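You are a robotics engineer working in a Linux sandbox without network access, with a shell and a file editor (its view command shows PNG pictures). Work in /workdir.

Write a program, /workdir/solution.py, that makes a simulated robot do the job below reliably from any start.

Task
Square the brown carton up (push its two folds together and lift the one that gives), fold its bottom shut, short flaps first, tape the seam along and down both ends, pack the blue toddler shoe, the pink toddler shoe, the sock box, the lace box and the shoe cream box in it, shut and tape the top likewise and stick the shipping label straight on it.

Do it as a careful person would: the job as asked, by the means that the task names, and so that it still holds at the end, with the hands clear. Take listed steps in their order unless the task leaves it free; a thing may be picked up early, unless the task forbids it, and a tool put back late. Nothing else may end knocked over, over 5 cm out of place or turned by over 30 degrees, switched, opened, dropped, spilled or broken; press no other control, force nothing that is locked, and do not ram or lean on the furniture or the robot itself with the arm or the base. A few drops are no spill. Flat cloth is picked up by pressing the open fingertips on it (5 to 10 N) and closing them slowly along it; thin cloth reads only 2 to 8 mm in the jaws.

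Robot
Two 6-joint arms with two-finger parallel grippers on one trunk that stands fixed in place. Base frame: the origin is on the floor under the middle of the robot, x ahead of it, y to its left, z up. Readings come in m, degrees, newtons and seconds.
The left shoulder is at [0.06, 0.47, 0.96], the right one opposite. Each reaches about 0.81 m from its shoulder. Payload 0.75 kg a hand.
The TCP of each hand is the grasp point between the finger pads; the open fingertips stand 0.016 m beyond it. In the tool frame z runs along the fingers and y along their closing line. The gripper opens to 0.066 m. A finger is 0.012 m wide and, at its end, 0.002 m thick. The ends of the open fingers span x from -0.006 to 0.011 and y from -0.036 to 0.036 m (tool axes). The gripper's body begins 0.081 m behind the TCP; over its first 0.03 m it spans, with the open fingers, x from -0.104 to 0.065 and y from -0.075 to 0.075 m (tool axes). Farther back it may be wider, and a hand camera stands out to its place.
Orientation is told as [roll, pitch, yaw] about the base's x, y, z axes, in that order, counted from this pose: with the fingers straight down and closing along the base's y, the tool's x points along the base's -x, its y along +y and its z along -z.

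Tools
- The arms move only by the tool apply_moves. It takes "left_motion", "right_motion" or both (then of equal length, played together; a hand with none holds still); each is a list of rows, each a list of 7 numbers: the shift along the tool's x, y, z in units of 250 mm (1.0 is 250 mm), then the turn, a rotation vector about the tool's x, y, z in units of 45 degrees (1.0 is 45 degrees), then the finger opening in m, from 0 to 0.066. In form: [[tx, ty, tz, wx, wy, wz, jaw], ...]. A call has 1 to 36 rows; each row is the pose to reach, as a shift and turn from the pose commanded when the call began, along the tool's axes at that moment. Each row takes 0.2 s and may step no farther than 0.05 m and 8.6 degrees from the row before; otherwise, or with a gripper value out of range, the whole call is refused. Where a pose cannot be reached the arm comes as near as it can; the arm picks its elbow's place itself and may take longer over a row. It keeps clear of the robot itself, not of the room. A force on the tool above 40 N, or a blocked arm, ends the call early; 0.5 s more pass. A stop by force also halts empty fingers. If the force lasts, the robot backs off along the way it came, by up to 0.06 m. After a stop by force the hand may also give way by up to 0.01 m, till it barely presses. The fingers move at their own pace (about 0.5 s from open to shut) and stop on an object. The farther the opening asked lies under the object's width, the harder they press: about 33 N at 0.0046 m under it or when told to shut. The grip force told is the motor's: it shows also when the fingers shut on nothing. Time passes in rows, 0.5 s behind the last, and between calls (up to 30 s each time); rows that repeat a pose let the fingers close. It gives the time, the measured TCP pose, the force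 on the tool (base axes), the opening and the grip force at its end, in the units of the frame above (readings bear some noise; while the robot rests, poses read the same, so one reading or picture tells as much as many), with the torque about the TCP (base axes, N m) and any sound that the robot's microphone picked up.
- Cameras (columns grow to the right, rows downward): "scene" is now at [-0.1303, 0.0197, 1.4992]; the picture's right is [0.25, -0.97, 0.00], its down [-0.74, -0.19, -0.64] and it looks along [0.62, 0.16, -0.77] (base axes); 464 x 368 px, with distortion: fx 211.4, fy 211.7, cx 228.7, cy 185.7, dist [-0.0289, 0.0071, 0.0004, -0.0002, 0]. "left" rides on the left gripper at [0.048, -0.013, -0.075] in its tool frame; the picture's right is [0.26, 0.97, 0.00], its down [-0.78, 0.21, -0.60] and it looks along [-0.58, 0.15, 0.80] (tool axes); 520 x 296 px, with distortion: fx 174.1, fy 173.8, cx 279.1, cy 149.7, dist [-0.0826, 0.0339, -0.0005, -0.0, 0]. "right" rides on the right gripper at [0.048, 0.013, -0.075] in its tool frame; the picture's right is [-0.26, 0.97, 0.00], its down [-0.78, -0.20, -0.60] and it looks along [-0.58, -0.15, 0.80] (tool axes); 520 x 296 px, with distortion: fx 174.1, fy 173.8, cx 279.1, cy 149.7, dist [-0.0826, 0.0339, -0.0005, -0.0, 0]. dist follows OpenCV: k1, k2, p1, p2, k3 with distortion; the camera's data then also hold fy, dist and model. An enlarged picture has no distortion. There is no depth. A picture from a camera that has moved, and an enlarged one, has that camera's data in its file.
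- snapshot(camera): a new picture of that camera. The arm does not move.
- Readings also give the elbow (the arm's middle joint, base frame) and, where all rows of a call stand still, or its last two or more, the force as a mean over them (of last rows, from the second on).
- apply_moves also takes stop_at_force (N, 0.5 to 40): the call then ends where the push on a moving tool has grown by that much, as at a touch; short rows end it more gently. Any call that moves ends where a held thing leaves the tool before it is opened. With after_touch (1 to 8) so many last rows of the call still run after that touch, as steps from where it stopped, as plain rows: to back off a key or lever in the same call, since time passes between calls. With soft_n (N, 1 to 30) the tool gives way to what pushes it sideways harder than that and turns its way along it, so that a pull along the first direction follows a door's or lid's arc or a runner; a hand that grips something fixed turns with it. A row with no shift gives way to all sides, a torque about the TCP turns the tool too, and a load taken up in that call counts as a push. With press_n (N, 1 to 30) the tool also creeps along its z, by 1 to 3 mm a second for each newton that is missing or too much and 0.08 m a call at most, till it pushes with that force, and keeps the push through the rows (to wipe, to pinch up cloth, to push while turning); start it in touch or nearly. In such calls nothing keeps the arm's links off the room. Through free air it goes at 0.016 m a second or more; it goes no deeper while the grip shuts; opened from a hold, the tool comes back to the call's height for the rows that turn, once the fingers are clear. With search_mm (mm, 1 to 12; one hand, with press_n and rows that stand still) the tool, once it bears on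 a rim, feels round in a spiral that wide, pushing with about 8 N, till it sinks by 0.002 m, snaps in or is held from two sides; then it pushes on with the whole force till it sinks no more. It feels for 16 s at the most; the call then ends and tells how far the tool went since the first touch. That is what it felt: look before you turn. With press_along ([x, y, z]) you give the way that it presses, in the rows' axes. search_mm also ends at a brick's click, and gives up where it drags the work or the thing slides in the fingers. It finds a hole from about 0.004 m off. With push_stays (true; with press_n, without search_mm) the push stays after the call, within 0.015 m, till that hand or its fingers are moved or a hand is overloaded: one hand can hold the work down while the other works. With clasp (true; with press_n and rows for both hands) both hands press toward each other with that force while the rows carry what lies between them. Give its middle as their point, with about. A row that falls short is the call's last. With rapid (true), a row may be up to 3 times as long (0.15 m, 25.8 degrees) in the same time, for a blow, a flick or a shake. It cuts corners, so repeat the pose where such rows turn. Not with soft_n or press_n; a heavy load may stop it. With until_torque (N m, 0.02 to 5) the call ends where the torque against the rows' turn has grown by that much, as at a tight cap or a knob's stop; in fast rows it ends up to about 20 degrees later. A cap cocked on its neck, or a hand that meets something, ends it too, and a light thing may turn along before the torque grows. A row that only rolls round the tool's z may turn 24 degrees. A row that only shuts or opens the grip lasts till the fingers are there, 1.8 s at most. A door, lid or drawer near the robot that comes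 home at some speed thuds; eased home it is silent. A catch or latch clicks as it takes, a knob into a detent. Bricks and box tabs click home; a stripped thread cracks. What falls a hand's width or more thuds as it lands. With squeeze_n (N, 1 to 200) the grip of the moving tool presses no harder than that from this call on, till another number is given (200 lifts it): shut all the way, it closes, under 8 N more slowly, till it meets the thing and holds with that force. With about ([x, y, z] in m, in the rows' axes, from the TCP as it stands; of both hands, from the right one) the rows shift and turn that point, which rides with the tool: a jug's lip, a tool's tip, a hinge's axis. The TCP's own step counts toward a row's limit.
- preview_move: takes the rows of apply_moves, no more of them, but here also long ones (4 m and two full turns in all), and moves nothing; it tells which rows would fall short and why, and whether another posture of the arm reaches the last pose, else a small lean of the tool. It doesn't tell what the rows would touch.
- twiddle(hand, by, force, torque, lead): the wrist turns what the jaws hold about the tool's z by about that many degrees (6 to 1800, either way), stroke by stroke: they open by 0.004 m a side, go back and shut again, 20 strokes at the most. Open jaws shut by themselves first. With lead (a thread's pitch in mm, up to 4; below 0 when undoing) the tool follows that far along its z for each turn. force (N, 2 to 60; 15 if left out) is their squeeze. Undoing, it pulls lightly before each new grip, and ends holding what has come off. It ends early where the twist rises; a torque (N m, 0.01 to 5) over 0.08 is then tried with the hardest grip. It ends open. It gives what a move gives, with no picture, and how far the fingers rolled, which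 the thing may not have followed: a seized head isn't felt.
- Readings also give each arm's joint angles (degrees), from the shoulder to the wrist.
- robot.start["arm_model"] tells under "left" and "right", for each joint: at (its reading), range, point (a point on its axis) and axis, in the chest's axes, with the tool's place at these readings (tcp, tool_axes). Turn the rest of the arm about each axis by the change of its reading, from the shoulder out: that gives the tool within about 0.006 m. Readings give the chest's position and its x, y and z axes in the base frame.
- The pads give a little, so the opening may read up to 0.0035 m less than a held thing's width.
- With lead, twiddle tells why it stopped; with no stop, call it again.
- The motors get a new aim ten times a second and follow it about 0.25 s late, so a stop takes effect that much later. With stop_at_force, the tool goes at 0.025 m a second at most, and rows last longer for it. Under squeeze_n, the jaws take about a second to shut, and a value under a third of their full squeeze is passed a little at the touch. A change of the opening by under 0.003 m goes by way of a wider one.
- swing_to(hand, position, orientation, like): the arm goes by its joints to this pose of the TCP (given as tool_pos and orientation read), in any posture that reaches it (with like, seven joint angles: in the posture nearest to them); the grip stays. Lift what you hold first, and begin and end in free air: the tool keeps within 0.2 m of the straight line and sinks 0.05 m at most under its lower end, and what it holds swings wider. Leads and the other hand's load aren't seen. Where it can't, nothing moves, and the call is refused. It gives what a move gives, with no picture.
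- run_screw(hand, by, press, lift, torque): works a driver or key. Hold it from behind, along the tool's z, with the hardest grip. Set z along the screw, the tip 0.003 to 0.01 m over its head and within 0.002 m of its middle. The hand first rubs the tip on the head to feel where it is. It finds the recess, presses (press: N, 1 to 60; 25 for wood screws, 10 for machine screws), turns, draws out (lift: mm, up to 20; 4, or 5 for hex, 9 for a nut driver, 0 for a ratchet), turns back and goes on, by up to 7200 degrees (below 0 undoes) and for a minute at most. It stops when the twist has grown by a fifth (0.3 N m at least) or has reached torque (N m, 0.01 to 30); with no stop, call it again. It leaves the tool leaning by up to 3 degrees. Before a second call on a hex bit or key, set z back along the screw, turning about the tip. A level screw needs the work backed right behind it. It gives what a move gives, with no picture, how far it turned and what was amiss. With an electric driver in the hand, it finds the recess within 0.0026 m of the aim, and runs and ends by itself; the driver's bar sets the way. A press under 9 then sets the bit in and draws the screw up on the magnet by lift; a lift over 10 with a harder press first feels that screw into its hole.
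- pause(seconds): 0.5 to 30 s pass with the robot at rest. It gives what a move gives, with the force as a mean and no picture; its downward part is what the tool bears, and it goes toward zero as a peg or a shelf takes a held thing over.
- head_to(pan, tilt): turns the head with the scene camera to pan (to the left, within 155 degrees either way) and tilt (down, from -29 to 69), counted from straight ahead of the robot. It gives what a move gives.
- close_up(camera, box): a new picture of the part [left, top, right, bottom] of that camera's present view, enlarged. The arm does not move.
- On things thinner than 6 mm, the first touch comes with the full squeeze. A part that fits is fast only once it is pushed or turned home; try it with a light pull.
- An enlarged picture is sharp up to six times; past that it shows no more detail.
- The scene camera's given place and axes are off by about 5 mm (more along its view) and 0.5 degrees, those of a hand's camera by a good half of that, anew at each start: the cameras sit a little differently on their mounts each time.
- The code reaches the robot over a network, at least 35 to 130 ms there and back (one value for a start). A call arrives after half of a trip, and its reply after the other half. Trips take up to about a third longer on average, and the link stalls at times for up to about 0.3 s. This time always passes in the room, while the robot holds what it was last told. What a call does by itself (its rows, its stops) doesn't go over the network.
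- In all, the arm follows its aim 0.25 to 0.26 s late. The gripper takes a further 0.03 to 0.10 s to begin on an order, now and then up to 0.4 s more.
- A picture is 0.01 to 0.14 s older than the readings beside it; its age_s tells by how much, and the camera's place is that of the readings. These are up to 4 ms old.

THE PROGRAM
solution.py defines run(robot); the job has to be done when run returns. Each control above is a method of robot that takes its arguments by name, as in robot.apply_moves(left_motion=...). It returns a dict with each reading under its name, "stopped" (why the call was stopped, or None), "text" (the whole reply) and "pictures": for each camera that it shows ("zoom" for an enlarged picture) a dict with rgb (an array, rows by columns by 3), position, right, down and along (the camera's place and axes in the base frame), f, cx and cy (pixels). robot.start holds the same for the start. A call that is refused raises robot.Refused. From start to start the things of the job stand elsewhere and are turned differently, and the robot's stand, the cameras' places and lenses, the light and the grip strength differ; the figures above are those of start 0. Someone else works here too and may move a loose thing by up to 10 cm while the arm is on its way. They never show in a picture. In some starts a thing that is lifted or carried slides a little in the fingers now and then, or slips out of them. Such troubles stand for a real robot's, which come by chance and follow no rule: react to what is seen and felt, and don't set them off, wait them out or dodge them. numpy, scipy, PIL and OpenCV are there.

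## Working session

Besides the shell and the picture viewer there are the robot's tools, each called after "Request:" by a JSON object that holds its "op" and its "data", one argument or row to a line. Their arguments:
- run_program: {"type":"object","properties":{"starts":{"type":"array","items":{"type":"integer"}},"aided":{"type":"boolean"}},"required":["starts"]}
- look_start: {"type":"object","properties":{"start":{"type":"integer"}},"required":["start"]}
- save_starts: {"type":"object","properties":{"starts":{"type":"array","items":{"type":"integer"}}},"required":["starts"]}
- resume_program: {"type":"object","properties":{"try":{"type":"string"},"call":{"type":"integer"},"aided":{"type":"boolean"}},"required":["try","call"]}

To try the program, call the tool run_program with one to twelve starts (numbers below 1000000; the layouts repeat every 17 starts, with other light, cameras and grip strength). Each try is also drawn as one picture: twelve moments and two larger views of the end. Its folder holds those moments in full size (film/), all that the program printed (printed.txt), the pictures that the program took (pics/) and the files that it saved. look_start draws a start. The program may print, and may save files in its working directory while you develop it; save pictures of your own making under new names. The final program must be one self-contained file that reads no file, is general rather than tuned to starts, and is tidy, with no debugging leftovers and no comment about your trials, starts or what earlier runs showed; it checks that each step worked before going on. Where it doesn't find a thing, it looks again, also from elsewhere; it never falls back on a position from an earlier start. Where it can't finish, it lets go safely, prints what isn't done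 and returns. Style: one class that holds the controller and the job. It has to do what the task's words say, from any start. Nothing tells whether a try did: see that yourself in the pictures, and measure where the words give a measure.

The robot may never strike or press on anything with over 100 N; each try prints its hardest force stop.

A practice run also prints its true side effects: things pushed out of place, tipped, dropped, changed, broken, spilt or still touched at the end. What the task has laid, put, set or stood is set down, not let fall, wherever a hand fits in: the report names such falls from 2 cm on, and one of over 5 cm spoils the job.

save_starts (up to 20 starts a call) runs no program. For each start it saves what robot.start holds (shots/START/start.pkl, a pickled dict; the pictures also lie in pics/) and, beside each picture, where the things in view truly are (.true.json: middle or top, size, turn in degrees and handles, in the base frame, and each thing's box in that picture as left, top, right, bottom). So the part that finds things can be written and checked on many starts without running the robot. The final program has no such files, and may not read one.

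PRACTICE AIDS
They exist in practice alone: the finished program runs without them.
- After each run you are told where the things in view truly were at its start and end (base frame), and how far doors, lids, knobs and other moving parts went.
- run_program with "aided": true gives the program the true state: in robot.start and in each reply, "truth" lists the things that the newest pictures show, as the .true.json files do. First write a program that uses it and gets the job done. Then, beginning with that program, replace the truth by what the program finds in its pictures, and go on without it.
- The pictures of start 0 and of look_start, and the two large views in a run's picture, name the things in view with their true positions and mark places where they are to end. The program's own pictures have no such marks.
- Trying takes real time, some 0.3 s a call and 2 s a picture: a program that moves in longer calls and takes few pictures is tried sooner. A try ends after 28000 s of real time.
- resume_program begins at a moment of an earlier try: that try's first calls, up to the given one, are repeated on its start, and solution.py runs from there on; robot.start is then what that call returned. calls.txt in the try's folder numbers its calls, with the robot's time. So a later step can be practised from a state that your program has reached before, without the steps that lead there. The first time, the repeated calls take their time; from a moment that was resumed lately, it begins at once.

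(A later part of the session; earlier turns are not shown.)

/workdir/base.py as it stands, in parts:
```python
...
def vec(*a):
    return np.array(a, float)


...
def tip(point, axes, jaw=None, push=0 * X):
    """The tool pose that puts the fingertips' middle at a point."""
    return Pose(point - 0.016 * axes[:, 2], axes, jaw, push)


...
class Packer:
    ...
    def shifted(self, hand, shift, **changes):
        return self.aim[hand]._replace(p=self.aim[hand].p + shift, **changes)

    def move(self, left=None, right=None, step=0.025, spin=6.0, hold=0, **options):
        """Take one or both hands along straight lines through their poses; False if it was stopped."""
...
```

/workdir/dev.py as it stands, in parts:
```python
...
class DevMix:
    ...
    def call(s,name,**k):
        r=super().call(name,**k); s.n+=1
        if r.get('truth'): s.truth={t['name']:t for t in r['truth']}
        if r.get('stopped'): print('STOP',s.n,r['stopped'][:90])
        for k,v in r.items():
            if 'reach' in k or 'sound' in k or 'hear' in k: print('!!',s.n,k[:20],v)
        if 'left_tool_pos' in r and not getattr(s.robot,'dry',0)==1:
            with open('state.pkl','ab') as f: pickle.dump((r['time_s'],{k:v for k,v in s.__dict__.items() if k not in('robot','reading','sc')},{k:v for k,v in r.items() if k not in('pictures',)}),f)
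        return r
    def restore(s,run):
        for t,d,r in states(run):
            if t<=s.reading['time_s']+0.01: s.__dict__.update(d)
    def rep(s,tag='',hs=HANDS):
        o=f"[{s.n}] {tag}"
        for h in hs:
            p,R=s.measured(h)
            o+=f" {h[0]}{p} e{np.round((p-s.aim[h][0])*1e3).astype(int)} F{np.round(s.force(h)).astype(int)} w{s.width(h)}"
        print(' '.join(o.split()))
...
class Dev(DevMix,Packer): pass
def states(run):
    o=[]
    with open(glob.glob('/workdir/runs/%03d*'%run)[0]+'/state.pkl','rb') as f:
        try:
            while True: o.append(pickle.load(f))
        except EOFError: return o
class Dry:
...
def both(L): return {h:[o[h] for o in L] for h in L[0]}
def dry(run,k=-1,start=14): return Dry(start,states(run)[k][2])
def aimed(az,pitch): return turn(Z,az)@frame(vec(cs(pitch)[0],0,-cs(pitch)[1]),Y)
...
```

View /workdir/pics/a.png

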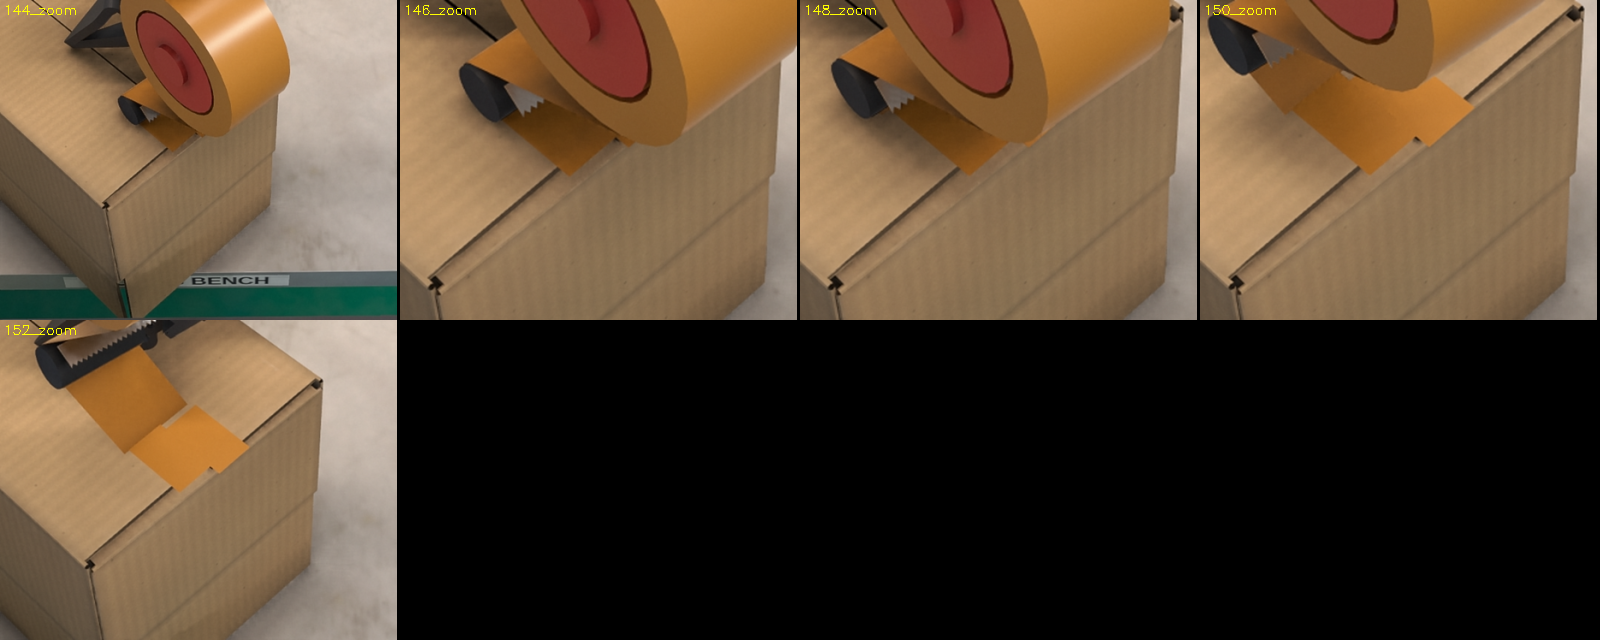

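```bash
cd /workdir; python3 - <<'E'
s=open('dev.py').read()
a=s.index("    def restore"); b=s.index("    def rep(")
s=s[:a]+'''    def restore(s,run,call):
        s.__dict__.update(state_at(run,call)[1]); s.n=call
'''+s[b:]
s=s.replace("def dry(run,k=-1,start=14): return Dry(start,states(run)[k][2])",'''def state_at(run,call):
    L=[l.split() for l in open(rundir(run)+'/calls.txt')]
    later=sum(int(l[0])>call and l[3] not in('snapshot','close_up') for l in L)
    return [x for x in states(run) if x[2]['_name'] not in('snapshot','close_up')][-1-later] if '_name' in states(run)[0][2] else [x for x in states(run)][-1-(len(L)-call if len(states(run))>=0 and ALLSTATES else later)]
ALLSTATES=False
def rundir(run): return glob.glob('/workdir/runs/%03d*'%run)[0] if isinstance(run,int) else '/workdir/runs/'+run
def dry(run,call): return Dry(int(rundir(run).split('start')[1])%17,state_at(run,call)[2])''')
s=s.replace("glob.glob('/workdir/runs/%03d*'%run)[0]+'/state.pkl'","rundir(run)+'/state.pkl'")
open('dev.py','w').write(s)
E
python3 -c "
from dev import *
print([(t,d['n']) for t,d,r in states(29)])"
```

```text
[(144.8, 47), (146.9, 48), (148.7, 49), (150.5, 50), (152.0, 51), (155.9, 52), (163.0, 55), (167.7, 57), (169.2, 59), (171.2, 61), (172.2, 62), (174.0, 64), (176.1, 66), (179.7, 68)]
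```

```bash
cd /workdir; python3 - <<'E'
s=open('dev.py').read()
a=s.index("    return [x for x in states(run) if x[2]['_name']"); b=s.index("def rundir")
s=s[:a]+"    return states(run)[-1-later]\n"+s[b:]
s=s.replace("if 'reach' in k or 'sound' in k or 'hear' in k:","if 'reach' in k or 'sound' in k or 'hear' in k and v!='rip':")
open('dev.py','w').write(s)
E
cat > solution.py <<'E'
import sys
sys.path.insert(0,'/workdir')
from dev import *
AT=29,102
def run(robot):
    b=Dev(robot); b.restore(*AT)
    gun,see=b.gunkit(*b.see('',0))
    b.move(left=gun(-0.165,-0.075,-30)); b.held=see('pre',p=0)
    b.move(left=gun(-0.141,-0.075,-30),step=0.005); see('touch',p=0)
    for F,z in ((3,-0.075),(6,-0.055),(9,-0.035)):
        b.move(left=gun(-0.141+0.002*F,z,-30,F=(F,0)),step=0.005); see('press',p=0)
        b.move(left=gun(-0.141+0.002*F,z+0.02,-30,F=(F,2)),step=0.005); see('up',z=-0.04); print(b.reading.get('heard'))
    b.move(left=gun(-0.135,0.0,-20,F=(4,2)),step=0.005); see('up2')
if __name__=='__main__': run(dry(*AT))
E
python3 solution.py | grep -v '^\['
```

```text
Traceback (most recent call last):
  File "/workdir/solution.py", line 14, in <module>
    if __name__=='__main__': run(dry(*AT))
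                             ~~~^^^^^^^^^^
  File "/workdir/solution.py", line 8, in run
    b.move(left=gun(-0.165,-0.075,-30)); b.held=see('pre',p=0)
    ~~~~~~^^^^^^^^^^^^^^^^^^^^^^^^^^^^^
  File "/workdir/base.py", line 175, in move
    orders = {h: self.orders(h, rows[h][1:] + rows[h][-1:] * hold) for h in ways}
                 ~~~~~~~~~~~^^^^^^^^^^^^^^^^^^^^^^^^^^^^^^^^^^^^^^
  File "/workdir/base.py", line 195, in orders
    raise Failure(f"the {hand} arm cannot follow its way at {np.round(pose.p, 3)} {np.round(before)} {q}")
base.Failure: the left arm cannot follow its way at [ 0.144 -0.133  1.047] [ 95.  50.  22. -47.  95.  36.] None
```

```bash
cd /workdir; sed -i 's/,-30/,-8/g; s/0.0,-20/0.0,-5/; s/((3,-0.075),(6,-0.055),(9,-0.035))/((3,-0.075),(5,-0.055),(7,-0.035))/; s/0.002\*F/0.003*F/g' solution.py; python3 solution.py | grep -v '^\['
```

```text
None
None
None
```

Request:
{"op": "resume_program", "data": {
  "try": "029_start14",
  "call": 102,
  "aided": true
}}

```text
start 14: the program ran to its end; ended at 182 s after 14 calls; force stops 0; side effects: pk carton back bottom is still touched; pk carton front bottom is still touched; pk gun is still touched; picture: runs/031_start14/film.png
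truly, at the start (base frame, m): blue toddler shoe middle [0.444, -0.457, 0.781], turned 1.0 degrees; brown carton inside top [0.405, 0.13, 0.828], turned -90.0 degrees; pink toddler shoe middle [0.594, -0.331, 0.781], turned -108.0 degrees; sock box middle [0.459, -0.301, 0.756], turned 68.0 degrees; lace box middle [0.327, -0.352, 0.752], turned -81.0 degrees; shoe cream box middle [0.485, -0.392, 0.757], turned -89.0 degrees; shipping label middle [0.685, 0.235, 0.815], turned -90.0 degrees; brown carton back bottom flap middle [0.356, -0.04, 0.752], turned to 0.0 degrees (shut 90.0, open 0.0); brown carton front bottom flap middle [0.356, 0.13, 0.742], turned to 0.0 degrees (shut 90.0, open 0.0); brown carton right wall middle [0.455, -0.08, 0.745], turned to 2.0 degrees (shut 90.0, open 0.0); brown carton right bottom flap middle [0.36, -0.08, 0.745], turned to -0.0 degrees (shut 90.0, open 0.0); brown carton left bottom flap middle [0.36, 0.17, 0.749], turned to 0.0 degrees (shut 90.0, open 0.0); brown carton back wall middle [0.455, -0.04, 0.752], turned to 178.0 degrees (shut 90.0, open 0.0); brown carton left wall middle [0.455, 0.17, 0.749], turned to 2.0 degrees (shut 90.0, open 0.0); brown carton back top flap middle [0.554, -0.04, 0.752], turned to 0.0 degrees (shut 90.0, open 0.0); brown carton front top flap middle [0.554, 0.13, 0.742], turned to 0.0 degrees (shut 90.0, open 0.0)
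truly, at the end (base frame, m): brown carton middle [0.297, 0.174, 0.881], turned -134.0 degrees; blue toddler shoe middle [0.444, -0.457, 0.781], turned 1.0 degrees; brown carton inside top [0.36, 0.114, 0.931], turned -134.0 degrees; pink toddler shoe middle [0.594, -0.331, 0.781], turned -108.0 degrees; sock box middle [0.459, -0.301, 0.756], turned 68.0 degrees; lace box middle [0.327, -0.352, 0.752], turned -81.0 degrees; shoe cream box middle [0.485, -0.392, 0.757], turned -89.0 degrees; shipping label middle [0.685, 0.235, 0.815], turned -90.0 degrees; brown carton back bottom flap middle [0.386, 0.079, 0.937], turned to 90.3 degrees (shut 90.0, open 0.0); brown carton front bottom flap middle [0.328, 0.144, 0.937], turned to 89.7 degrees (shut 90.0, open 0.0); brown carton left bottom flap middle [0.414, 0.173, 0.933], turned to 90.0 degrees (shut 90.0, open 0.0); brown carton back wall middle [0.417, 0.049, 0.881], turned to 92.3 degrees (shut 90.0, open 0.0); red tape gun middle [0.224, -0.027, 1.078], turned -44.0 degrees; brown carton right bottom flap middle [0.3, 0.05, 0.933], turned to 90.0 degrees (shut 90.0, open 0.0); brown carton left wall middle [0.446, 0.202, 0.881], turned to 87.7 degrees (shut 90.0, open 0.0); brown carton right wall middle [0.269, 0.02, 0.881], turned to 87.7 degrees (shut 90.0, open 0.0)
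truly, parts that move: brown carton back bottom flap turns from 90 (shut) to 0 (open) degrees: 0 at the start, 0 to 90.3 on the way, 90.3 at the end; brown carton front bottom flap turns from 90 (shut) to 0 (open) degrees: 0 at the start, 0 to 89.9 on the way, 89.7 at the end; brown carton right wall turns from 90 (shut) to 0 (open) degrees: 2 at the start, 2 to 87.7 on the way, 87.7 at the end; brown carton right bottom flap turns from 90 (shut) to 0 (open) degrees: -0 at the start, -0 to 90 on the way, 90 at the end; brown carton left bottom flap turns from 90 (shut) to 0 (open) degrees: 0 at the start, 0 to 90 on the way, 90 at the end; brown carton back wall turns from 90 (shut) to 0 (open) degrees: 178 at the start, 92.3 to 178 on the way, 92.3 at the end; brown carton left wall turns from 90 (shut) to 0 (open) degrees: 2 at the start, 2 to 87.7 on the way, 87.7 at the end; brown carton back top flap turns from 90 (shut) to 0 (open) degrees: 0 at the start, 0 to 0 on the way, 0 at the end
[102] l[ 0.22 -0.057 1.117] e[ 1 -2 -6] F[ 2 -9 -1] w0.0216 r[0.386 0.116 0.956] e[-1 0 7] F[ 1 0 11] w0.0659
[102]  c[0.357 0.112 0.881] yaw-44 ax[ 0.  0. -1.] bbf=90 btf=-1 bw=92 fbf=90 ftf=2 rbf=90 rw=88
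[103] pre roller[ -27 -166 -70] lean-8 side-4 inhand[178 53 154] e[-1 -1 -2] F[-5 5 -7] M[-0 -0.1 -0 ] w0.0216 box[-0 0 -0] [90.3, 89.7]
[104] touch roller[ 6 -144 -80] lean-7 side1 inhand[173 50 159] e[ 2 0 -5] F[ 6 -5 -3] M[ 0 -0 0] w0.0216 box[ 0 -0 -0] [90.3, 89.7]
[105] press roller[ 8 -144 -81] lean-5 side1 inhand[170 47 163] e[ 0 -1 -4] F[ 5 -7 -2] M[-0.5 -0.1 0.1] w0.0216 box[ 0 -0 -0] [90.3, 89.7]
[108] up roller[ 6 -143 -59] lean-5 side1 inhand[171 45 161] e[ 1 2 -2] F[-2 -2 -8] M[-0.5 -0.1 0.1] w0.0216 box[ 0 -0 -0] [90.3, 89.7]
None
[109] press roller[ 4 -143 -62] lean-3 side1 inhand[173 40 160] e[ 3 1 -3] F[ 5 -8 -4] M[-0.8 -0.1 0.1] w0.0218 box[ 0 -0 -0] [90.3, 89.7]
[111] up roller[ 3 -144 -43] lean-3 side0 inhand[174 36 161] e[ 2 4 -3] F[-3 -1 -8] M[-0.7 -0.1 0.1] w0.0218 box[ 0 -0 -0] [90.3, 89.7]
None
[112] press roller[ 5 -145 -46] lean0 side-0 inhand[173 25 163] e[ 5 7 -3] F[ 6 -8 -2] M[-0.8 -0.1 0.1] w0.0227 box[ 0 -0 -0] [90.3, 89.7]
[114] up roller[ 6 -143 -21] lean0 side0 inhand[172 24 164] e[ 5 11 2] F[-6 -1 -8] M[-0.8 -0.1 0.1] w0.0229 box[ 0 -0 -0] [90.3, 89.7]
None
[116] up2 roller[ 13 -143 -1] lean0 side1 inhand[172 29 163] e[ 8 15 2] F[-6 3 -8] M[-0.1 -0.1 0 ] w0.0223 box[ 0 -0 -0] [90.3, 89.7]
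```

```bash
cd /workdir; python3 mont.py - 4 400 'g:pics/*zoom.png'; tail -1 runs/031*/calls.txt
```

```text
/workdir/runs/031_start14 5 (640, 1600, 3)
116 181.9 s close_up
```

View /workdir/pics/a.png

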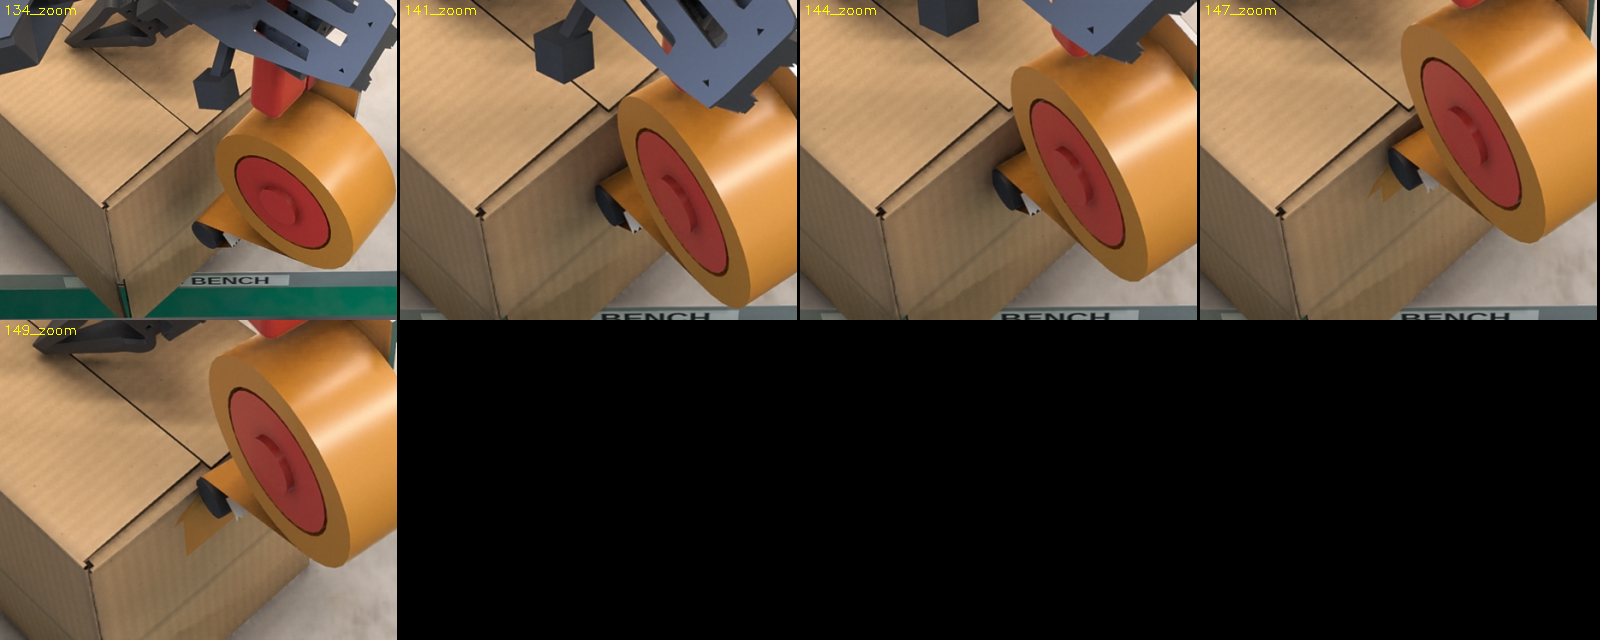

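```bash
cd /workdir
cat > solution.py <<'E'
import sys
sys.path.insert(0,'/workdir')
from dev import *
AT=31,116
def run(robot):
    b=Dev(robot); b.restore(*AT)
    c,A=b.see('',0); top=c+0.0573*Z; gun,see=b.gunkit(c,A)
    b.move(left=[gun(-0.138,0.016,0,F=(1,2),x=-0.008),gun(-0.115,0.02,0,F=(2,1),x=-0.008)],step=0.005); b.held=see('over',p=0)
    b.move(left=[gun(-0.11,0.012,0,F=(2,-7)),gun(-0.085,0.012,0,F=(2,-7))],step=0.005); see('top')
    b.move(right=[b.shifted('right',0.02*Z,push=0*Z),tip(top+A@vec(0.06,0.0,0.02),aimed(95,40),0)]); b.move(right=tip(top+A@vec(0.065,0.0,0),aimed(95,40),0,-12*Z)); see('aside',y=0,size=0.5)
    for y in (-0.05,0,0.04):
        b.move(left=gun(y,0.02,0),step=0.005); see('air',y=y-0.03,p=y>0)
    for F in (0,2,4,6):
        b.move(left=gun(0.04+F*0.008,0.012,10,F=(0,-F)),step=0.005); b.move(left=gun(0.056+F*0.008,0.012,10,F=(0,-F)),step=0.005); see(F,y=0.02,size=0.3)
if __name__=='__main__': run(dry(*AT))
E
python3 solution.py | grep -v '^\['
```

```text
(no output)
```

Request:
{"op": "resume_program", "data": {
  "try": "031_start14",
  "call": 116,
  "aided": true
}}

```text
start 14: the program ran to its end; ended at 210 s after 23 calls; force stops 0; side effects: pk carton back bottom is still touched; pk gun is still touched; picture: runs/032_start14/film.png
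truly, at the start (base frame, m): blue toddler shoe middle [0.444, -0.457, 0.781], turned 1.0 degrees; brown carton inside top [0.405, 0.13, 0.828], turned -90.0 degrees; pink toddler shoe middle [0.594, -0.331, 0.781], turned -108.0 degrees; sock box middle [0.459, -0.301, 0.756], turned 68.0 degrees; lace box middle [0.327, -0.352, 0.752], turned -81.0 degrees; shoe cream box middle [0.485, -0.392, 0.757], turned -89.0 degrees; shipping label middle [0.685, 0.235, 0.815], turned -90.0 degrees; brown carton back bottom flap middle [0.356, -0.04, 0.752], turned to 0.0 degrees (shut 90.0, open 0.0); brown carton front bottom flap middle [0.356, 0.13, 0.742], turned to 0.0 degrees (shut 90.0, open 0.0); brown carton right wall middle [0.455, -0.08, 0.745], turned to 2.0 degrees (shut 90.0, open 0.0); brown carton right bottom flap middle [0.36, -0.08, 0.745], turned to -0.0 degrees (shut 90.0, open 0.0); brown carton left bottom flap middle [0.36, 0.17, 0.749], turned to 0.0 degrees (shut 90.0, open 0.0); brown carton back wall middle [0.455, -0.04, 0.752], turned to 178.0 degrees (shut 90.0, open 0.0); brown carton left wall middle [0.455, 0.17, 0.749], turned to 2.0 degrees (shut 90.0, open 0.0); brown carton back top flap middle [0.554, -0.04, 0.752], turned to 0.0 degrees (shut 90.0, open 0.0); brown carton front top flap middle [0.554, 0.13, 0.742], turned to 0.0 degrees (shut 90.0, open 0.0)
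truly, at the end (base frame, m): brown carton middle [0.298, 0.173, 0.881], turned -134.0 degrees; blue toddler shoe middle [0.444, -0.457, 0.781], turned 1.0 degrees; brown carton inside top [0.361, 0.113, 0.931], turned -134.0 degrees; pink toddler shoe middle [0.594, -0.331, 0.781], turned -108.0 degrees; sock box middle [0.459, -0.301, 0.756], turned 68.0 degrees; lace box middle [0.327, -0.352, 0.752], turned -81.0 degrees; shoe cream box middle [0.485, -0.392, 0.757], turned -89.0 degrees; shipping label middle [0.685, 0.235, 0.815], turned -90.0 degrees; brown carton back bottom flap middle [0.387, 0.078, 0.937], turned to 90.3 degrees (shut 90.0, open 0.0); brown carton back wall middle [0.418, 0.048, 0.881], turned to 92.3 degrees (shut 90.0, open 0.0); brown carton right bottom flap middle [0.301, 0.049, 0.933], turned to 90.0 degrees (shut 90.0, open 0.0); red tape gun middle [0.41, 0.161, 1.099], turned -129.0 degrees; brown carton front bottom flap middle [0.329, 0.143, 0.937], turned to 90.1 degrees (shut 90.0, open 0.0); brown carton left bottom flap middle [0.415, 0.172, 0.933], turned to 90.0 degrees (shut 90.0, open 0.0); brown carton right wall middle [0.27, 0.019, 0.881], turned to 87.7 degrees (shut 90.0, open 0.0); brown carton left wall middle [0.447, 0.202, 0.881], turned to 87.7 degrees (shut 90.0, open 0.0)
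truly, parts that move: brown carton back bottom flap turns from 90 (shut) to 0 (open) degrees: 0 at the start, 0 to 90.3 on the way, 90.3 at the end; brown carton front bottom flap turns from 90 (shut) to 0 (open) degrees: 0 at the start, 0 to 90.3 on the way, 90.1 at the end; brown carton right wall turns from 90 (shut) to 0 (open) degrees: 2 at the start, 2 to 87.7 on the way, 87.7 at the end; brown carton right bottom flap turns from 90 (shut) to 0 (open) degrees: -0 at the start, -0 to 90 on the way, 90 at the end; brown carton left bottom flap turns from 90 (shut) to 0 (open) degrees: 0 at the start, 0 to 90 on the way, 90 at the end; brown carton back wall turns from 90 (shut) to 0 (open) degrees: 178 at the start, 92.3 to 178 on the way, 92.3 at the end; brown carton left wall turns from 90 (shut) to 0 (open) degrees: 2 at the start, 2 to 87.7 on the way, 87.7 at the end; brown carton back top flap turns from 90 (shut) to 0 (open) degrees: 0 at the start, 0 to 0 on the way, 0 at the end
[116] l[ 0.235 -0.039 1.171] e[16 5 3] F[-2 6 -8] w0.0223 r[0.386 0.116 0.956] e[-1 0 7] F[ 0 0 11] w0.0659
[116]  c[0.357 0.111 0.881] yaw-44 ax[ 0.  0. -1.] bbf=90 bw=92 fbf=90 lbf=90 lw=88 rbf=90 rw=88
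[117] over roller[ 4 -122 18] lean2 side1 inhand[170 39 162] e[ 6 6 -2] F[ 7 -4 -0] M[ 0.1 -0.1 0.1] w0.0216 box[-0 -0 0] [90.3, 89.7]
[120] top roller[ 1 -85 12] lean-1 side-0 inhand[168 44 163] e[-2 -3 0] F[ 5 -5 6] M[-0.1 -0.1 -0 ] w0.0216 box[-0 -0 0] [90.3, 90.3]
[123] aside roller[ 5 -73 13] lean-1 side0 inhand[166 44 166] e[0 6 0] F[ 3 -3 4] M[ 0.1 -0 0 ] w0.0216 box[1 0 0] [90.3, 90.2]
[124] air roller[ -1 -47 14] lean-1 side-1 inhand[170 41 163] e[ 2 -0 -6] F[ 6 -4 -2] M[ 0.1 -0.1 0 ] w0.0216 box[1 0 0] [90.3, 90.2]
[125] air roller[ 5 1 17] lean-1 side-0 inhand[166 38 166] e[ 2 0 -3] F[ 7 -2 -1] M[ 0.1 -0 0 ] w0.0216 box[1 0 0] [90.3, 90.2]
!! 126 heard snap
[127] air roller[ 4 36 17] lean0 side-0 inhand[165 35 165] e[ 1 -1 -4] F[ 5 -1 -1] M[ 0.1 -0 0 ] w0.0216 box[1 0 0] [90.3, 90.2]
[130] 0 roller[ 8 52 16] lean10 side1 inhand[158 32 166] e[-1 1 -2] F[-4 -2 -8] M[ 0.2 -0.1 0.1] w0.0216 box[ 1 0 -0] [90.3, 90.2]
[133] 2 roller[10 66 14] lean11 side1 inhand[157 31 166] e[ 1 1 -5] F[-6 -1 -8] M[ 0.2 -0.1 0 ] w0.0216 box[ 1 0 -0] [90.3, 90.1]
[136] 4 roller[ 7 83 13] lean10 side1 inhand[159 31 165] e[ 1 1 -6] F[-6 -2 -8] M[ 0.2 -0.1 0.1] w0.0216 box[ 1 0 -0] [90.3, 90.1]
[139] 6 roller[ 5 95 13] lean11 side1 inhand[159 29 165] e[ 0 -0 -6] F[-4 -3 -4] M[0.1 0 0.1] w0.0216 box[ 1 0 -0] [90.3, 90.1]
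```

```bash
cd /workdir; python3 mont.py - 4 400 'g:pics/*zoom.png'; tail -1 runs/032*/calls.txt
```

```text
/workdir/runs/032_start14 8 (640, 1600, 3)
139 210.1 s close_up
```

View /workdir/pics/a.png

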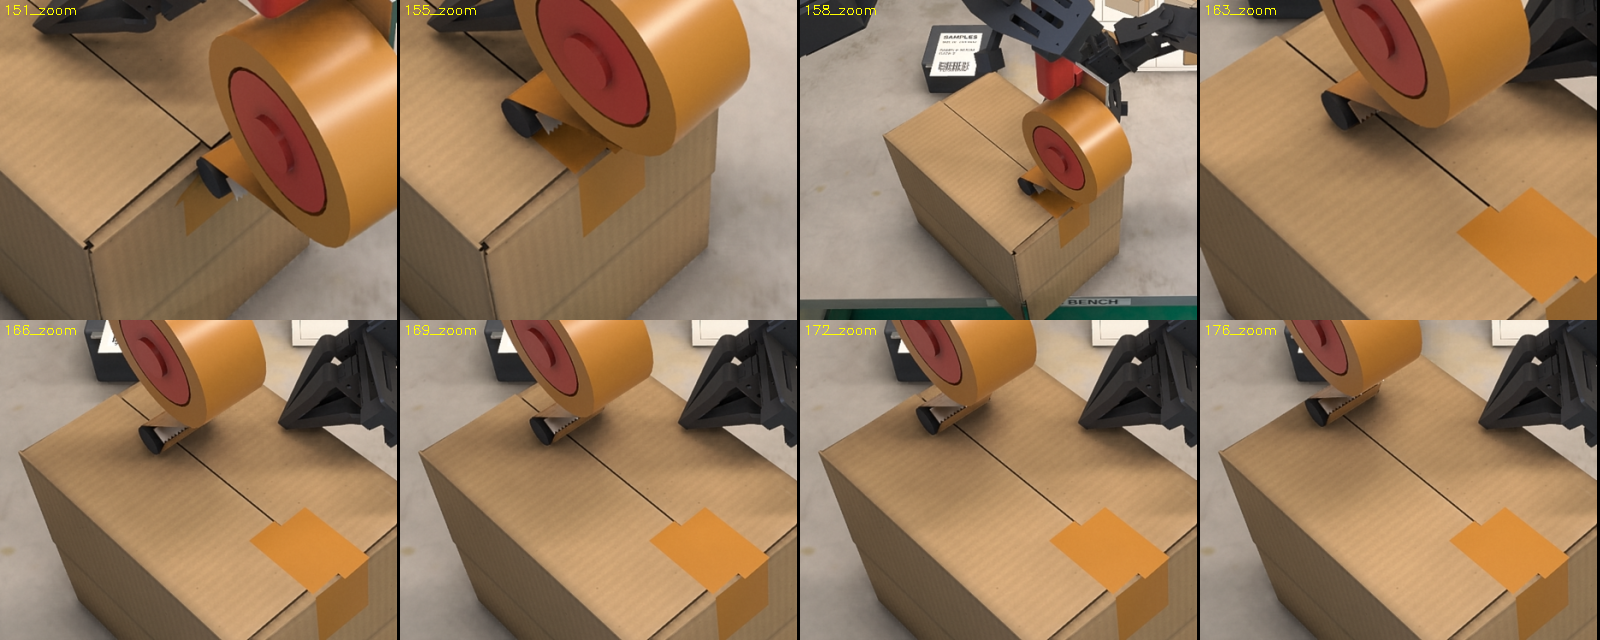

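```bash
cd /workdir && ls && cat base.py
```

```text
__pycache__
an1.py
an2.py
an3.py
an4.py
base.py
dev.py
exp25.py
exp26.py
exp29.py
lay.py
lib.py
mont.py
pics
runs
shots
solution.py
start0
from collections import namedtuple

import cv2
import numpy as np
from scipy.optimize import least_squares
from scipy.spatial.transform import Rotation as Rot

X, Y, Z = np.eye(3)
DOWN = np.diag([-1.0, 1.0, -1.0])
HANDS = ("left", "right")
SIDE = {"left": 1, "right": -1}
LIMITS = np.array([[-175, 175], [-104, 70], [2, 178], [-175, 175], [-105, 126], [-175, 175.0]])
STIFFNESS = np.array([72, 300, 250, 70, 110, 20.0])
FRICTION = np.array([0.33, 0, 0.45, 0.18, 0.13, 0.35])
TABLE = 0.74

# Where a hand is to be, how wide its jaws are, and the force with which it pushes there.
Pose = namedtuple("Pose", "p axes jaw push", defaults=(None, 0 * X))


class Failure(Exception):
    """A step of the job did not work."""


def vec(*a):
    return np.array(a, float)


def unit(v):
    return np.asarray(v, float) / np.linalg.norm(v)


def turn(axis, degrees):
    return Rot.from_rotvec(unit(axis) * np.radians(degrees)).as_matrix()


def angle_between(a, b):
    return np.degrees(Rot.from_matrix(a.T @ b).magnitude())


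def cs(degrees):
    return np.cos(np.radians(degrees)), np.sin(np.radians(degrees))


def frame(along, closing):
    """Tool axes with the fingers along one direction, closing as nearly as can be along another."""
    z = unit(along)
    y = unit(closing - z * (closing @ z))
    return np.column_stack([np.cross(y, z), y, z])


def tip(point, axes, jaw=None, push=0 * X):
    """The tool pose that puts the fingertips' middle at a point."""
    return Pose(point - 0.016 * axes[:, 2], axes, jaw, push)


def forward(hand, q):
    """Tool place, tool axes and each joint's (point, axis) at these joint angles."""
    g = SIDE[hand]
    p, axes, joints = vec(0.06, 0.47 * g, 0.96), np.eye(3), []
    links = (0 * X, vec(0.06, 0, 0.3), 0.2 * X, 0.1 * X, 0.1 * X, 0.1 * X)
    for a, axis, link in zip(q - vec(0, 0, 90, 0, 0, 0), (-g * Z, Y, Y, -g * X, Y, -g * X), links):
        joints.append((p, axes @ axis))
        axes = axes @ turn(axis, a)
        p = p + axes @ link
    return p, axes @ turn(Y, -90) @ DOWN, joints


def inverse(hand, p, axes):
    """The two wrist postures that reach a tool pose; none if it is too far."""
    g = SIDE[hand]
    w = p - 0.2 * axes[:, 2] - vec(0.06, 0.47 * g, 0.96)
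    d = np.linalg.norm(w)
    if not 0.05 < d < 0.604:
        return []
    waist = np.degrees(np.arctan2(w[1], w[0]))
    upper = np.degrees(np.arccos(w[2] / d) - np.arccos((0.0036 + d * d) / (0.6119 * d)))
    fore = upper + 90 - np.degrees(np.arccos((0.1836 - d * d) / 0.18356))
    wrist = (turn(Z, waist) @ turn(Y, fore)).T @ axes @ DOWN @ turn(Y, 90)
    pitch = np.degrees(np.arccos(np.clip(wrist[0, 0], -1, 1)))
    return [vec(-g * waist, upper - 11.31, fore + 101.31 - upper,
                -g * np.degrees(np.arctan2(s * wrist[1, 0], -s * wrist[2, 0])), s * pitch,
                -g * np.degrees(np.arctan2(s * wrist[0, 1], s * wrist[0, 2]))) for s in (1, -1)]


def margin(q):
    return min((q - LIMITS[:, 0]).min(), (LIMITS[:, 1] - q).min())


def nearest(hand, p, axes, q):
    """The posture for a tool pose that follows on from q, or None."""
    return min(inverse(hand, p, axes), key=lambda s: np.abs(s - q).sum(), default=None)


def firm(hand, q, sense, push):
    """The pose to order so that the soft joints, rubbing in this sense, come to rest at q under this push."""
    p, axes, joints = forward(hand, q)
    lever = vec(*[np.cross(p - 0.12 * axes[:, 2] - point, axis)[2] for point, axis in joints])
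    torque = vec(*[np.cross(axis, p - point) @ push for point, axis in joints])
    rub = FRICTION + vec(0, 1.2 * abs(lever[1]), 0, 0, 0, 0)
    return forward(hand, q + sense * rub - 2 * lever + np.degrees(torque / STIFFNESS))[:2]


class Packer:
    def __init__(self, robot):
        self.robot = robot
        self.reading = robot.start
        self.sent = {h: self.measured(h) for h in HANDS}
        self.aim = {h: Pose(*self.measured(h), 0.066) for h in HANDS}
        self.sense = {h: np.zeros(6) for h in HANDS}

    # ---- arms ----

    def call(self, name, **arguments):
        reply = getattr(self.robot, name)(**arguments)
        if "left_tool_pos" in reply:
            self.reading = reply
        return reply

    def measured(self, hand):
        axes = Rot.from_euler("xyz", self.reading[hand + "_orientation"], degrees=True).as_matrix()
        return np.array(self.reading[hand + "_tool_pos"]), axes @ DOWN

    def joints(self, hand):
        return np.delete(self.reading[hand + "_joint angles"], 2)

    def force(self, hand):
        return np.array(self.reading[hand + "_wrist_force"])

    def width(self, hand):
        return self.reading[hand + "_gripper_width"]

    def went_through(self, reply):
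        """Whether a motion ran to its end; a hand that was cut short goes on from where it is."""
        short = [h for h in HANDS if reply["stopped"] or any(k.startswith(h + " hand out of reach") for k in reply)]
        for h in short:
            self.sent[h] = self.measured(h)
            self.aim[h] = Pose(*self.measured(h), self.aim[h].jaw)
        return not short

    def swing(self, hand, pose, flip=None):
        """Go by the joints to a pose in free air."""
        postures = [q for q in inverse(hand, pose.p, pose.axes) if margin(q) > 2 and flip in (None, q[4] < 0)]
        if not postures:
            raise Failure(f"the {hand} arm cannot reach {np.round(pose.p, 3)}")
        q = min(postures, key=lambda s: np.abs(s - self.joints(hand)).sum())
        if pose.jaw not in (None, self.aim[hand].jaw):
            self.grip(hand, pose.jaw)
        self.sense[hand] = np.sign(q - self.joints(hand))
        p, axes = firm(hand, q, self.sense[hand], pose.push)
        reply = self.call("swing_to", hand=hand, position=p.tolist(), like=np.insert(q, 2, 0).tolist(),
                          orientation=Rot.from_matrix(axes @ DOWN).as_euler("xyz", degrees=True).tolist())
        self.sent[hand], self.aim[hand] = (p, axes), pose._replace(jaw=self.aim[hand].jaw)
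        return self.went_through(reply)

    def grip(self, hand, jaw, **options):
        return self.move(**{hand: self.aim[hand]._replace(jaw=jaw)}, **options)

    def shifted(self, hand, shift, **changes):
        return self.aim[hand]._replace(p=self.aim[hand].p + shift, **changes)

    def move(self, left=None, right=None, step=0.025, spin=6.0, hold=0, **options):
        """Take one or both hands along straight lines through their poses; False if it was stopped."""
        ways = {h: w if isinstance(w, list) else [w] for h, w in zip(HANDS, (left, right)) if w is not None}
        rows = {h: [self.aim[h]] for h in ways}
        for i in range(max(map(len, ways.values()))):
            legs = {h: (rows[h][-1], w[min(i, len(w) - 1)]) for h, w in ways.items()}
            count = max(max(np.linalg.norm(b.p - a.p) / step, angle_between(a.axes, b.axes) / spin,
                            np.linalg.norm(b.push - a.push) / 3) for a, b in legs.values())
            for h, (a, b) in legs.items():
                twist = Rot.from_matrix(a.axes.T @ b.axes)
                rows[h] += [Pose(a.p + t * (b.p - a.p), a.axes @ (twist ** t).as_matrix(),
                                 a.jaw if b.jaw is None else b.jaw, a.push + t * (b.push - a.push))
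                            for t in np.linspace(0, 1, int(count) + 2)[1:]]
        orders = {h: self.orders(h, rows[h][1:] + rows[h][-1:] * hold) for h in ways}
        for first in range(0, max(map(len, orders.values())), 36):
            motions = {}
            for h in ways:
                part, (p0, axes0) = orders[h][first:first + 36], self.sent[h]
                motions[h + "_motion"] = [
                    np.r_[axes0.T @ (p - p0) / 0.25, Rot.from_matrix(axes0.T @ axes).as_rotvec(degrees=True) / 45,
                          pose.jaw].tolist() for pose, (p, axes), _ in part]
                self.aim[h], self.sent[h], self.sense[h] = part[-1]
            if not self.went_through(self.call("apply_moves", **motions, **options)):
                return False
        return True

    def orders(self, hand, poses):
        """For each pose of a way: the pose, what is ordered for it, and the sense in which the joints rub."""
        q, sense, orders = nearest(hand, *self.aim[hand][:2], self.joints(hand)), self.sense[hand], []
        q = self.joints(hand) if q is None else q
        for pose in poses:
            before, q = q, nearest(hand, pose.p, pose.axes, q)
            if q is None or margin(q) < 1 or np.abs(q - before).max() > 60:
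                raise Failure(f"the {hand} arm cannot follow its way at {np.round(pose.p, 3)} {np.round(before)} {q}")
            sense = np.clip(sense + (q - before) / 0.15, -1, 1)
            orders.append((pose, firm(hand, q, sense, pose.push), sense))
        return orders
```

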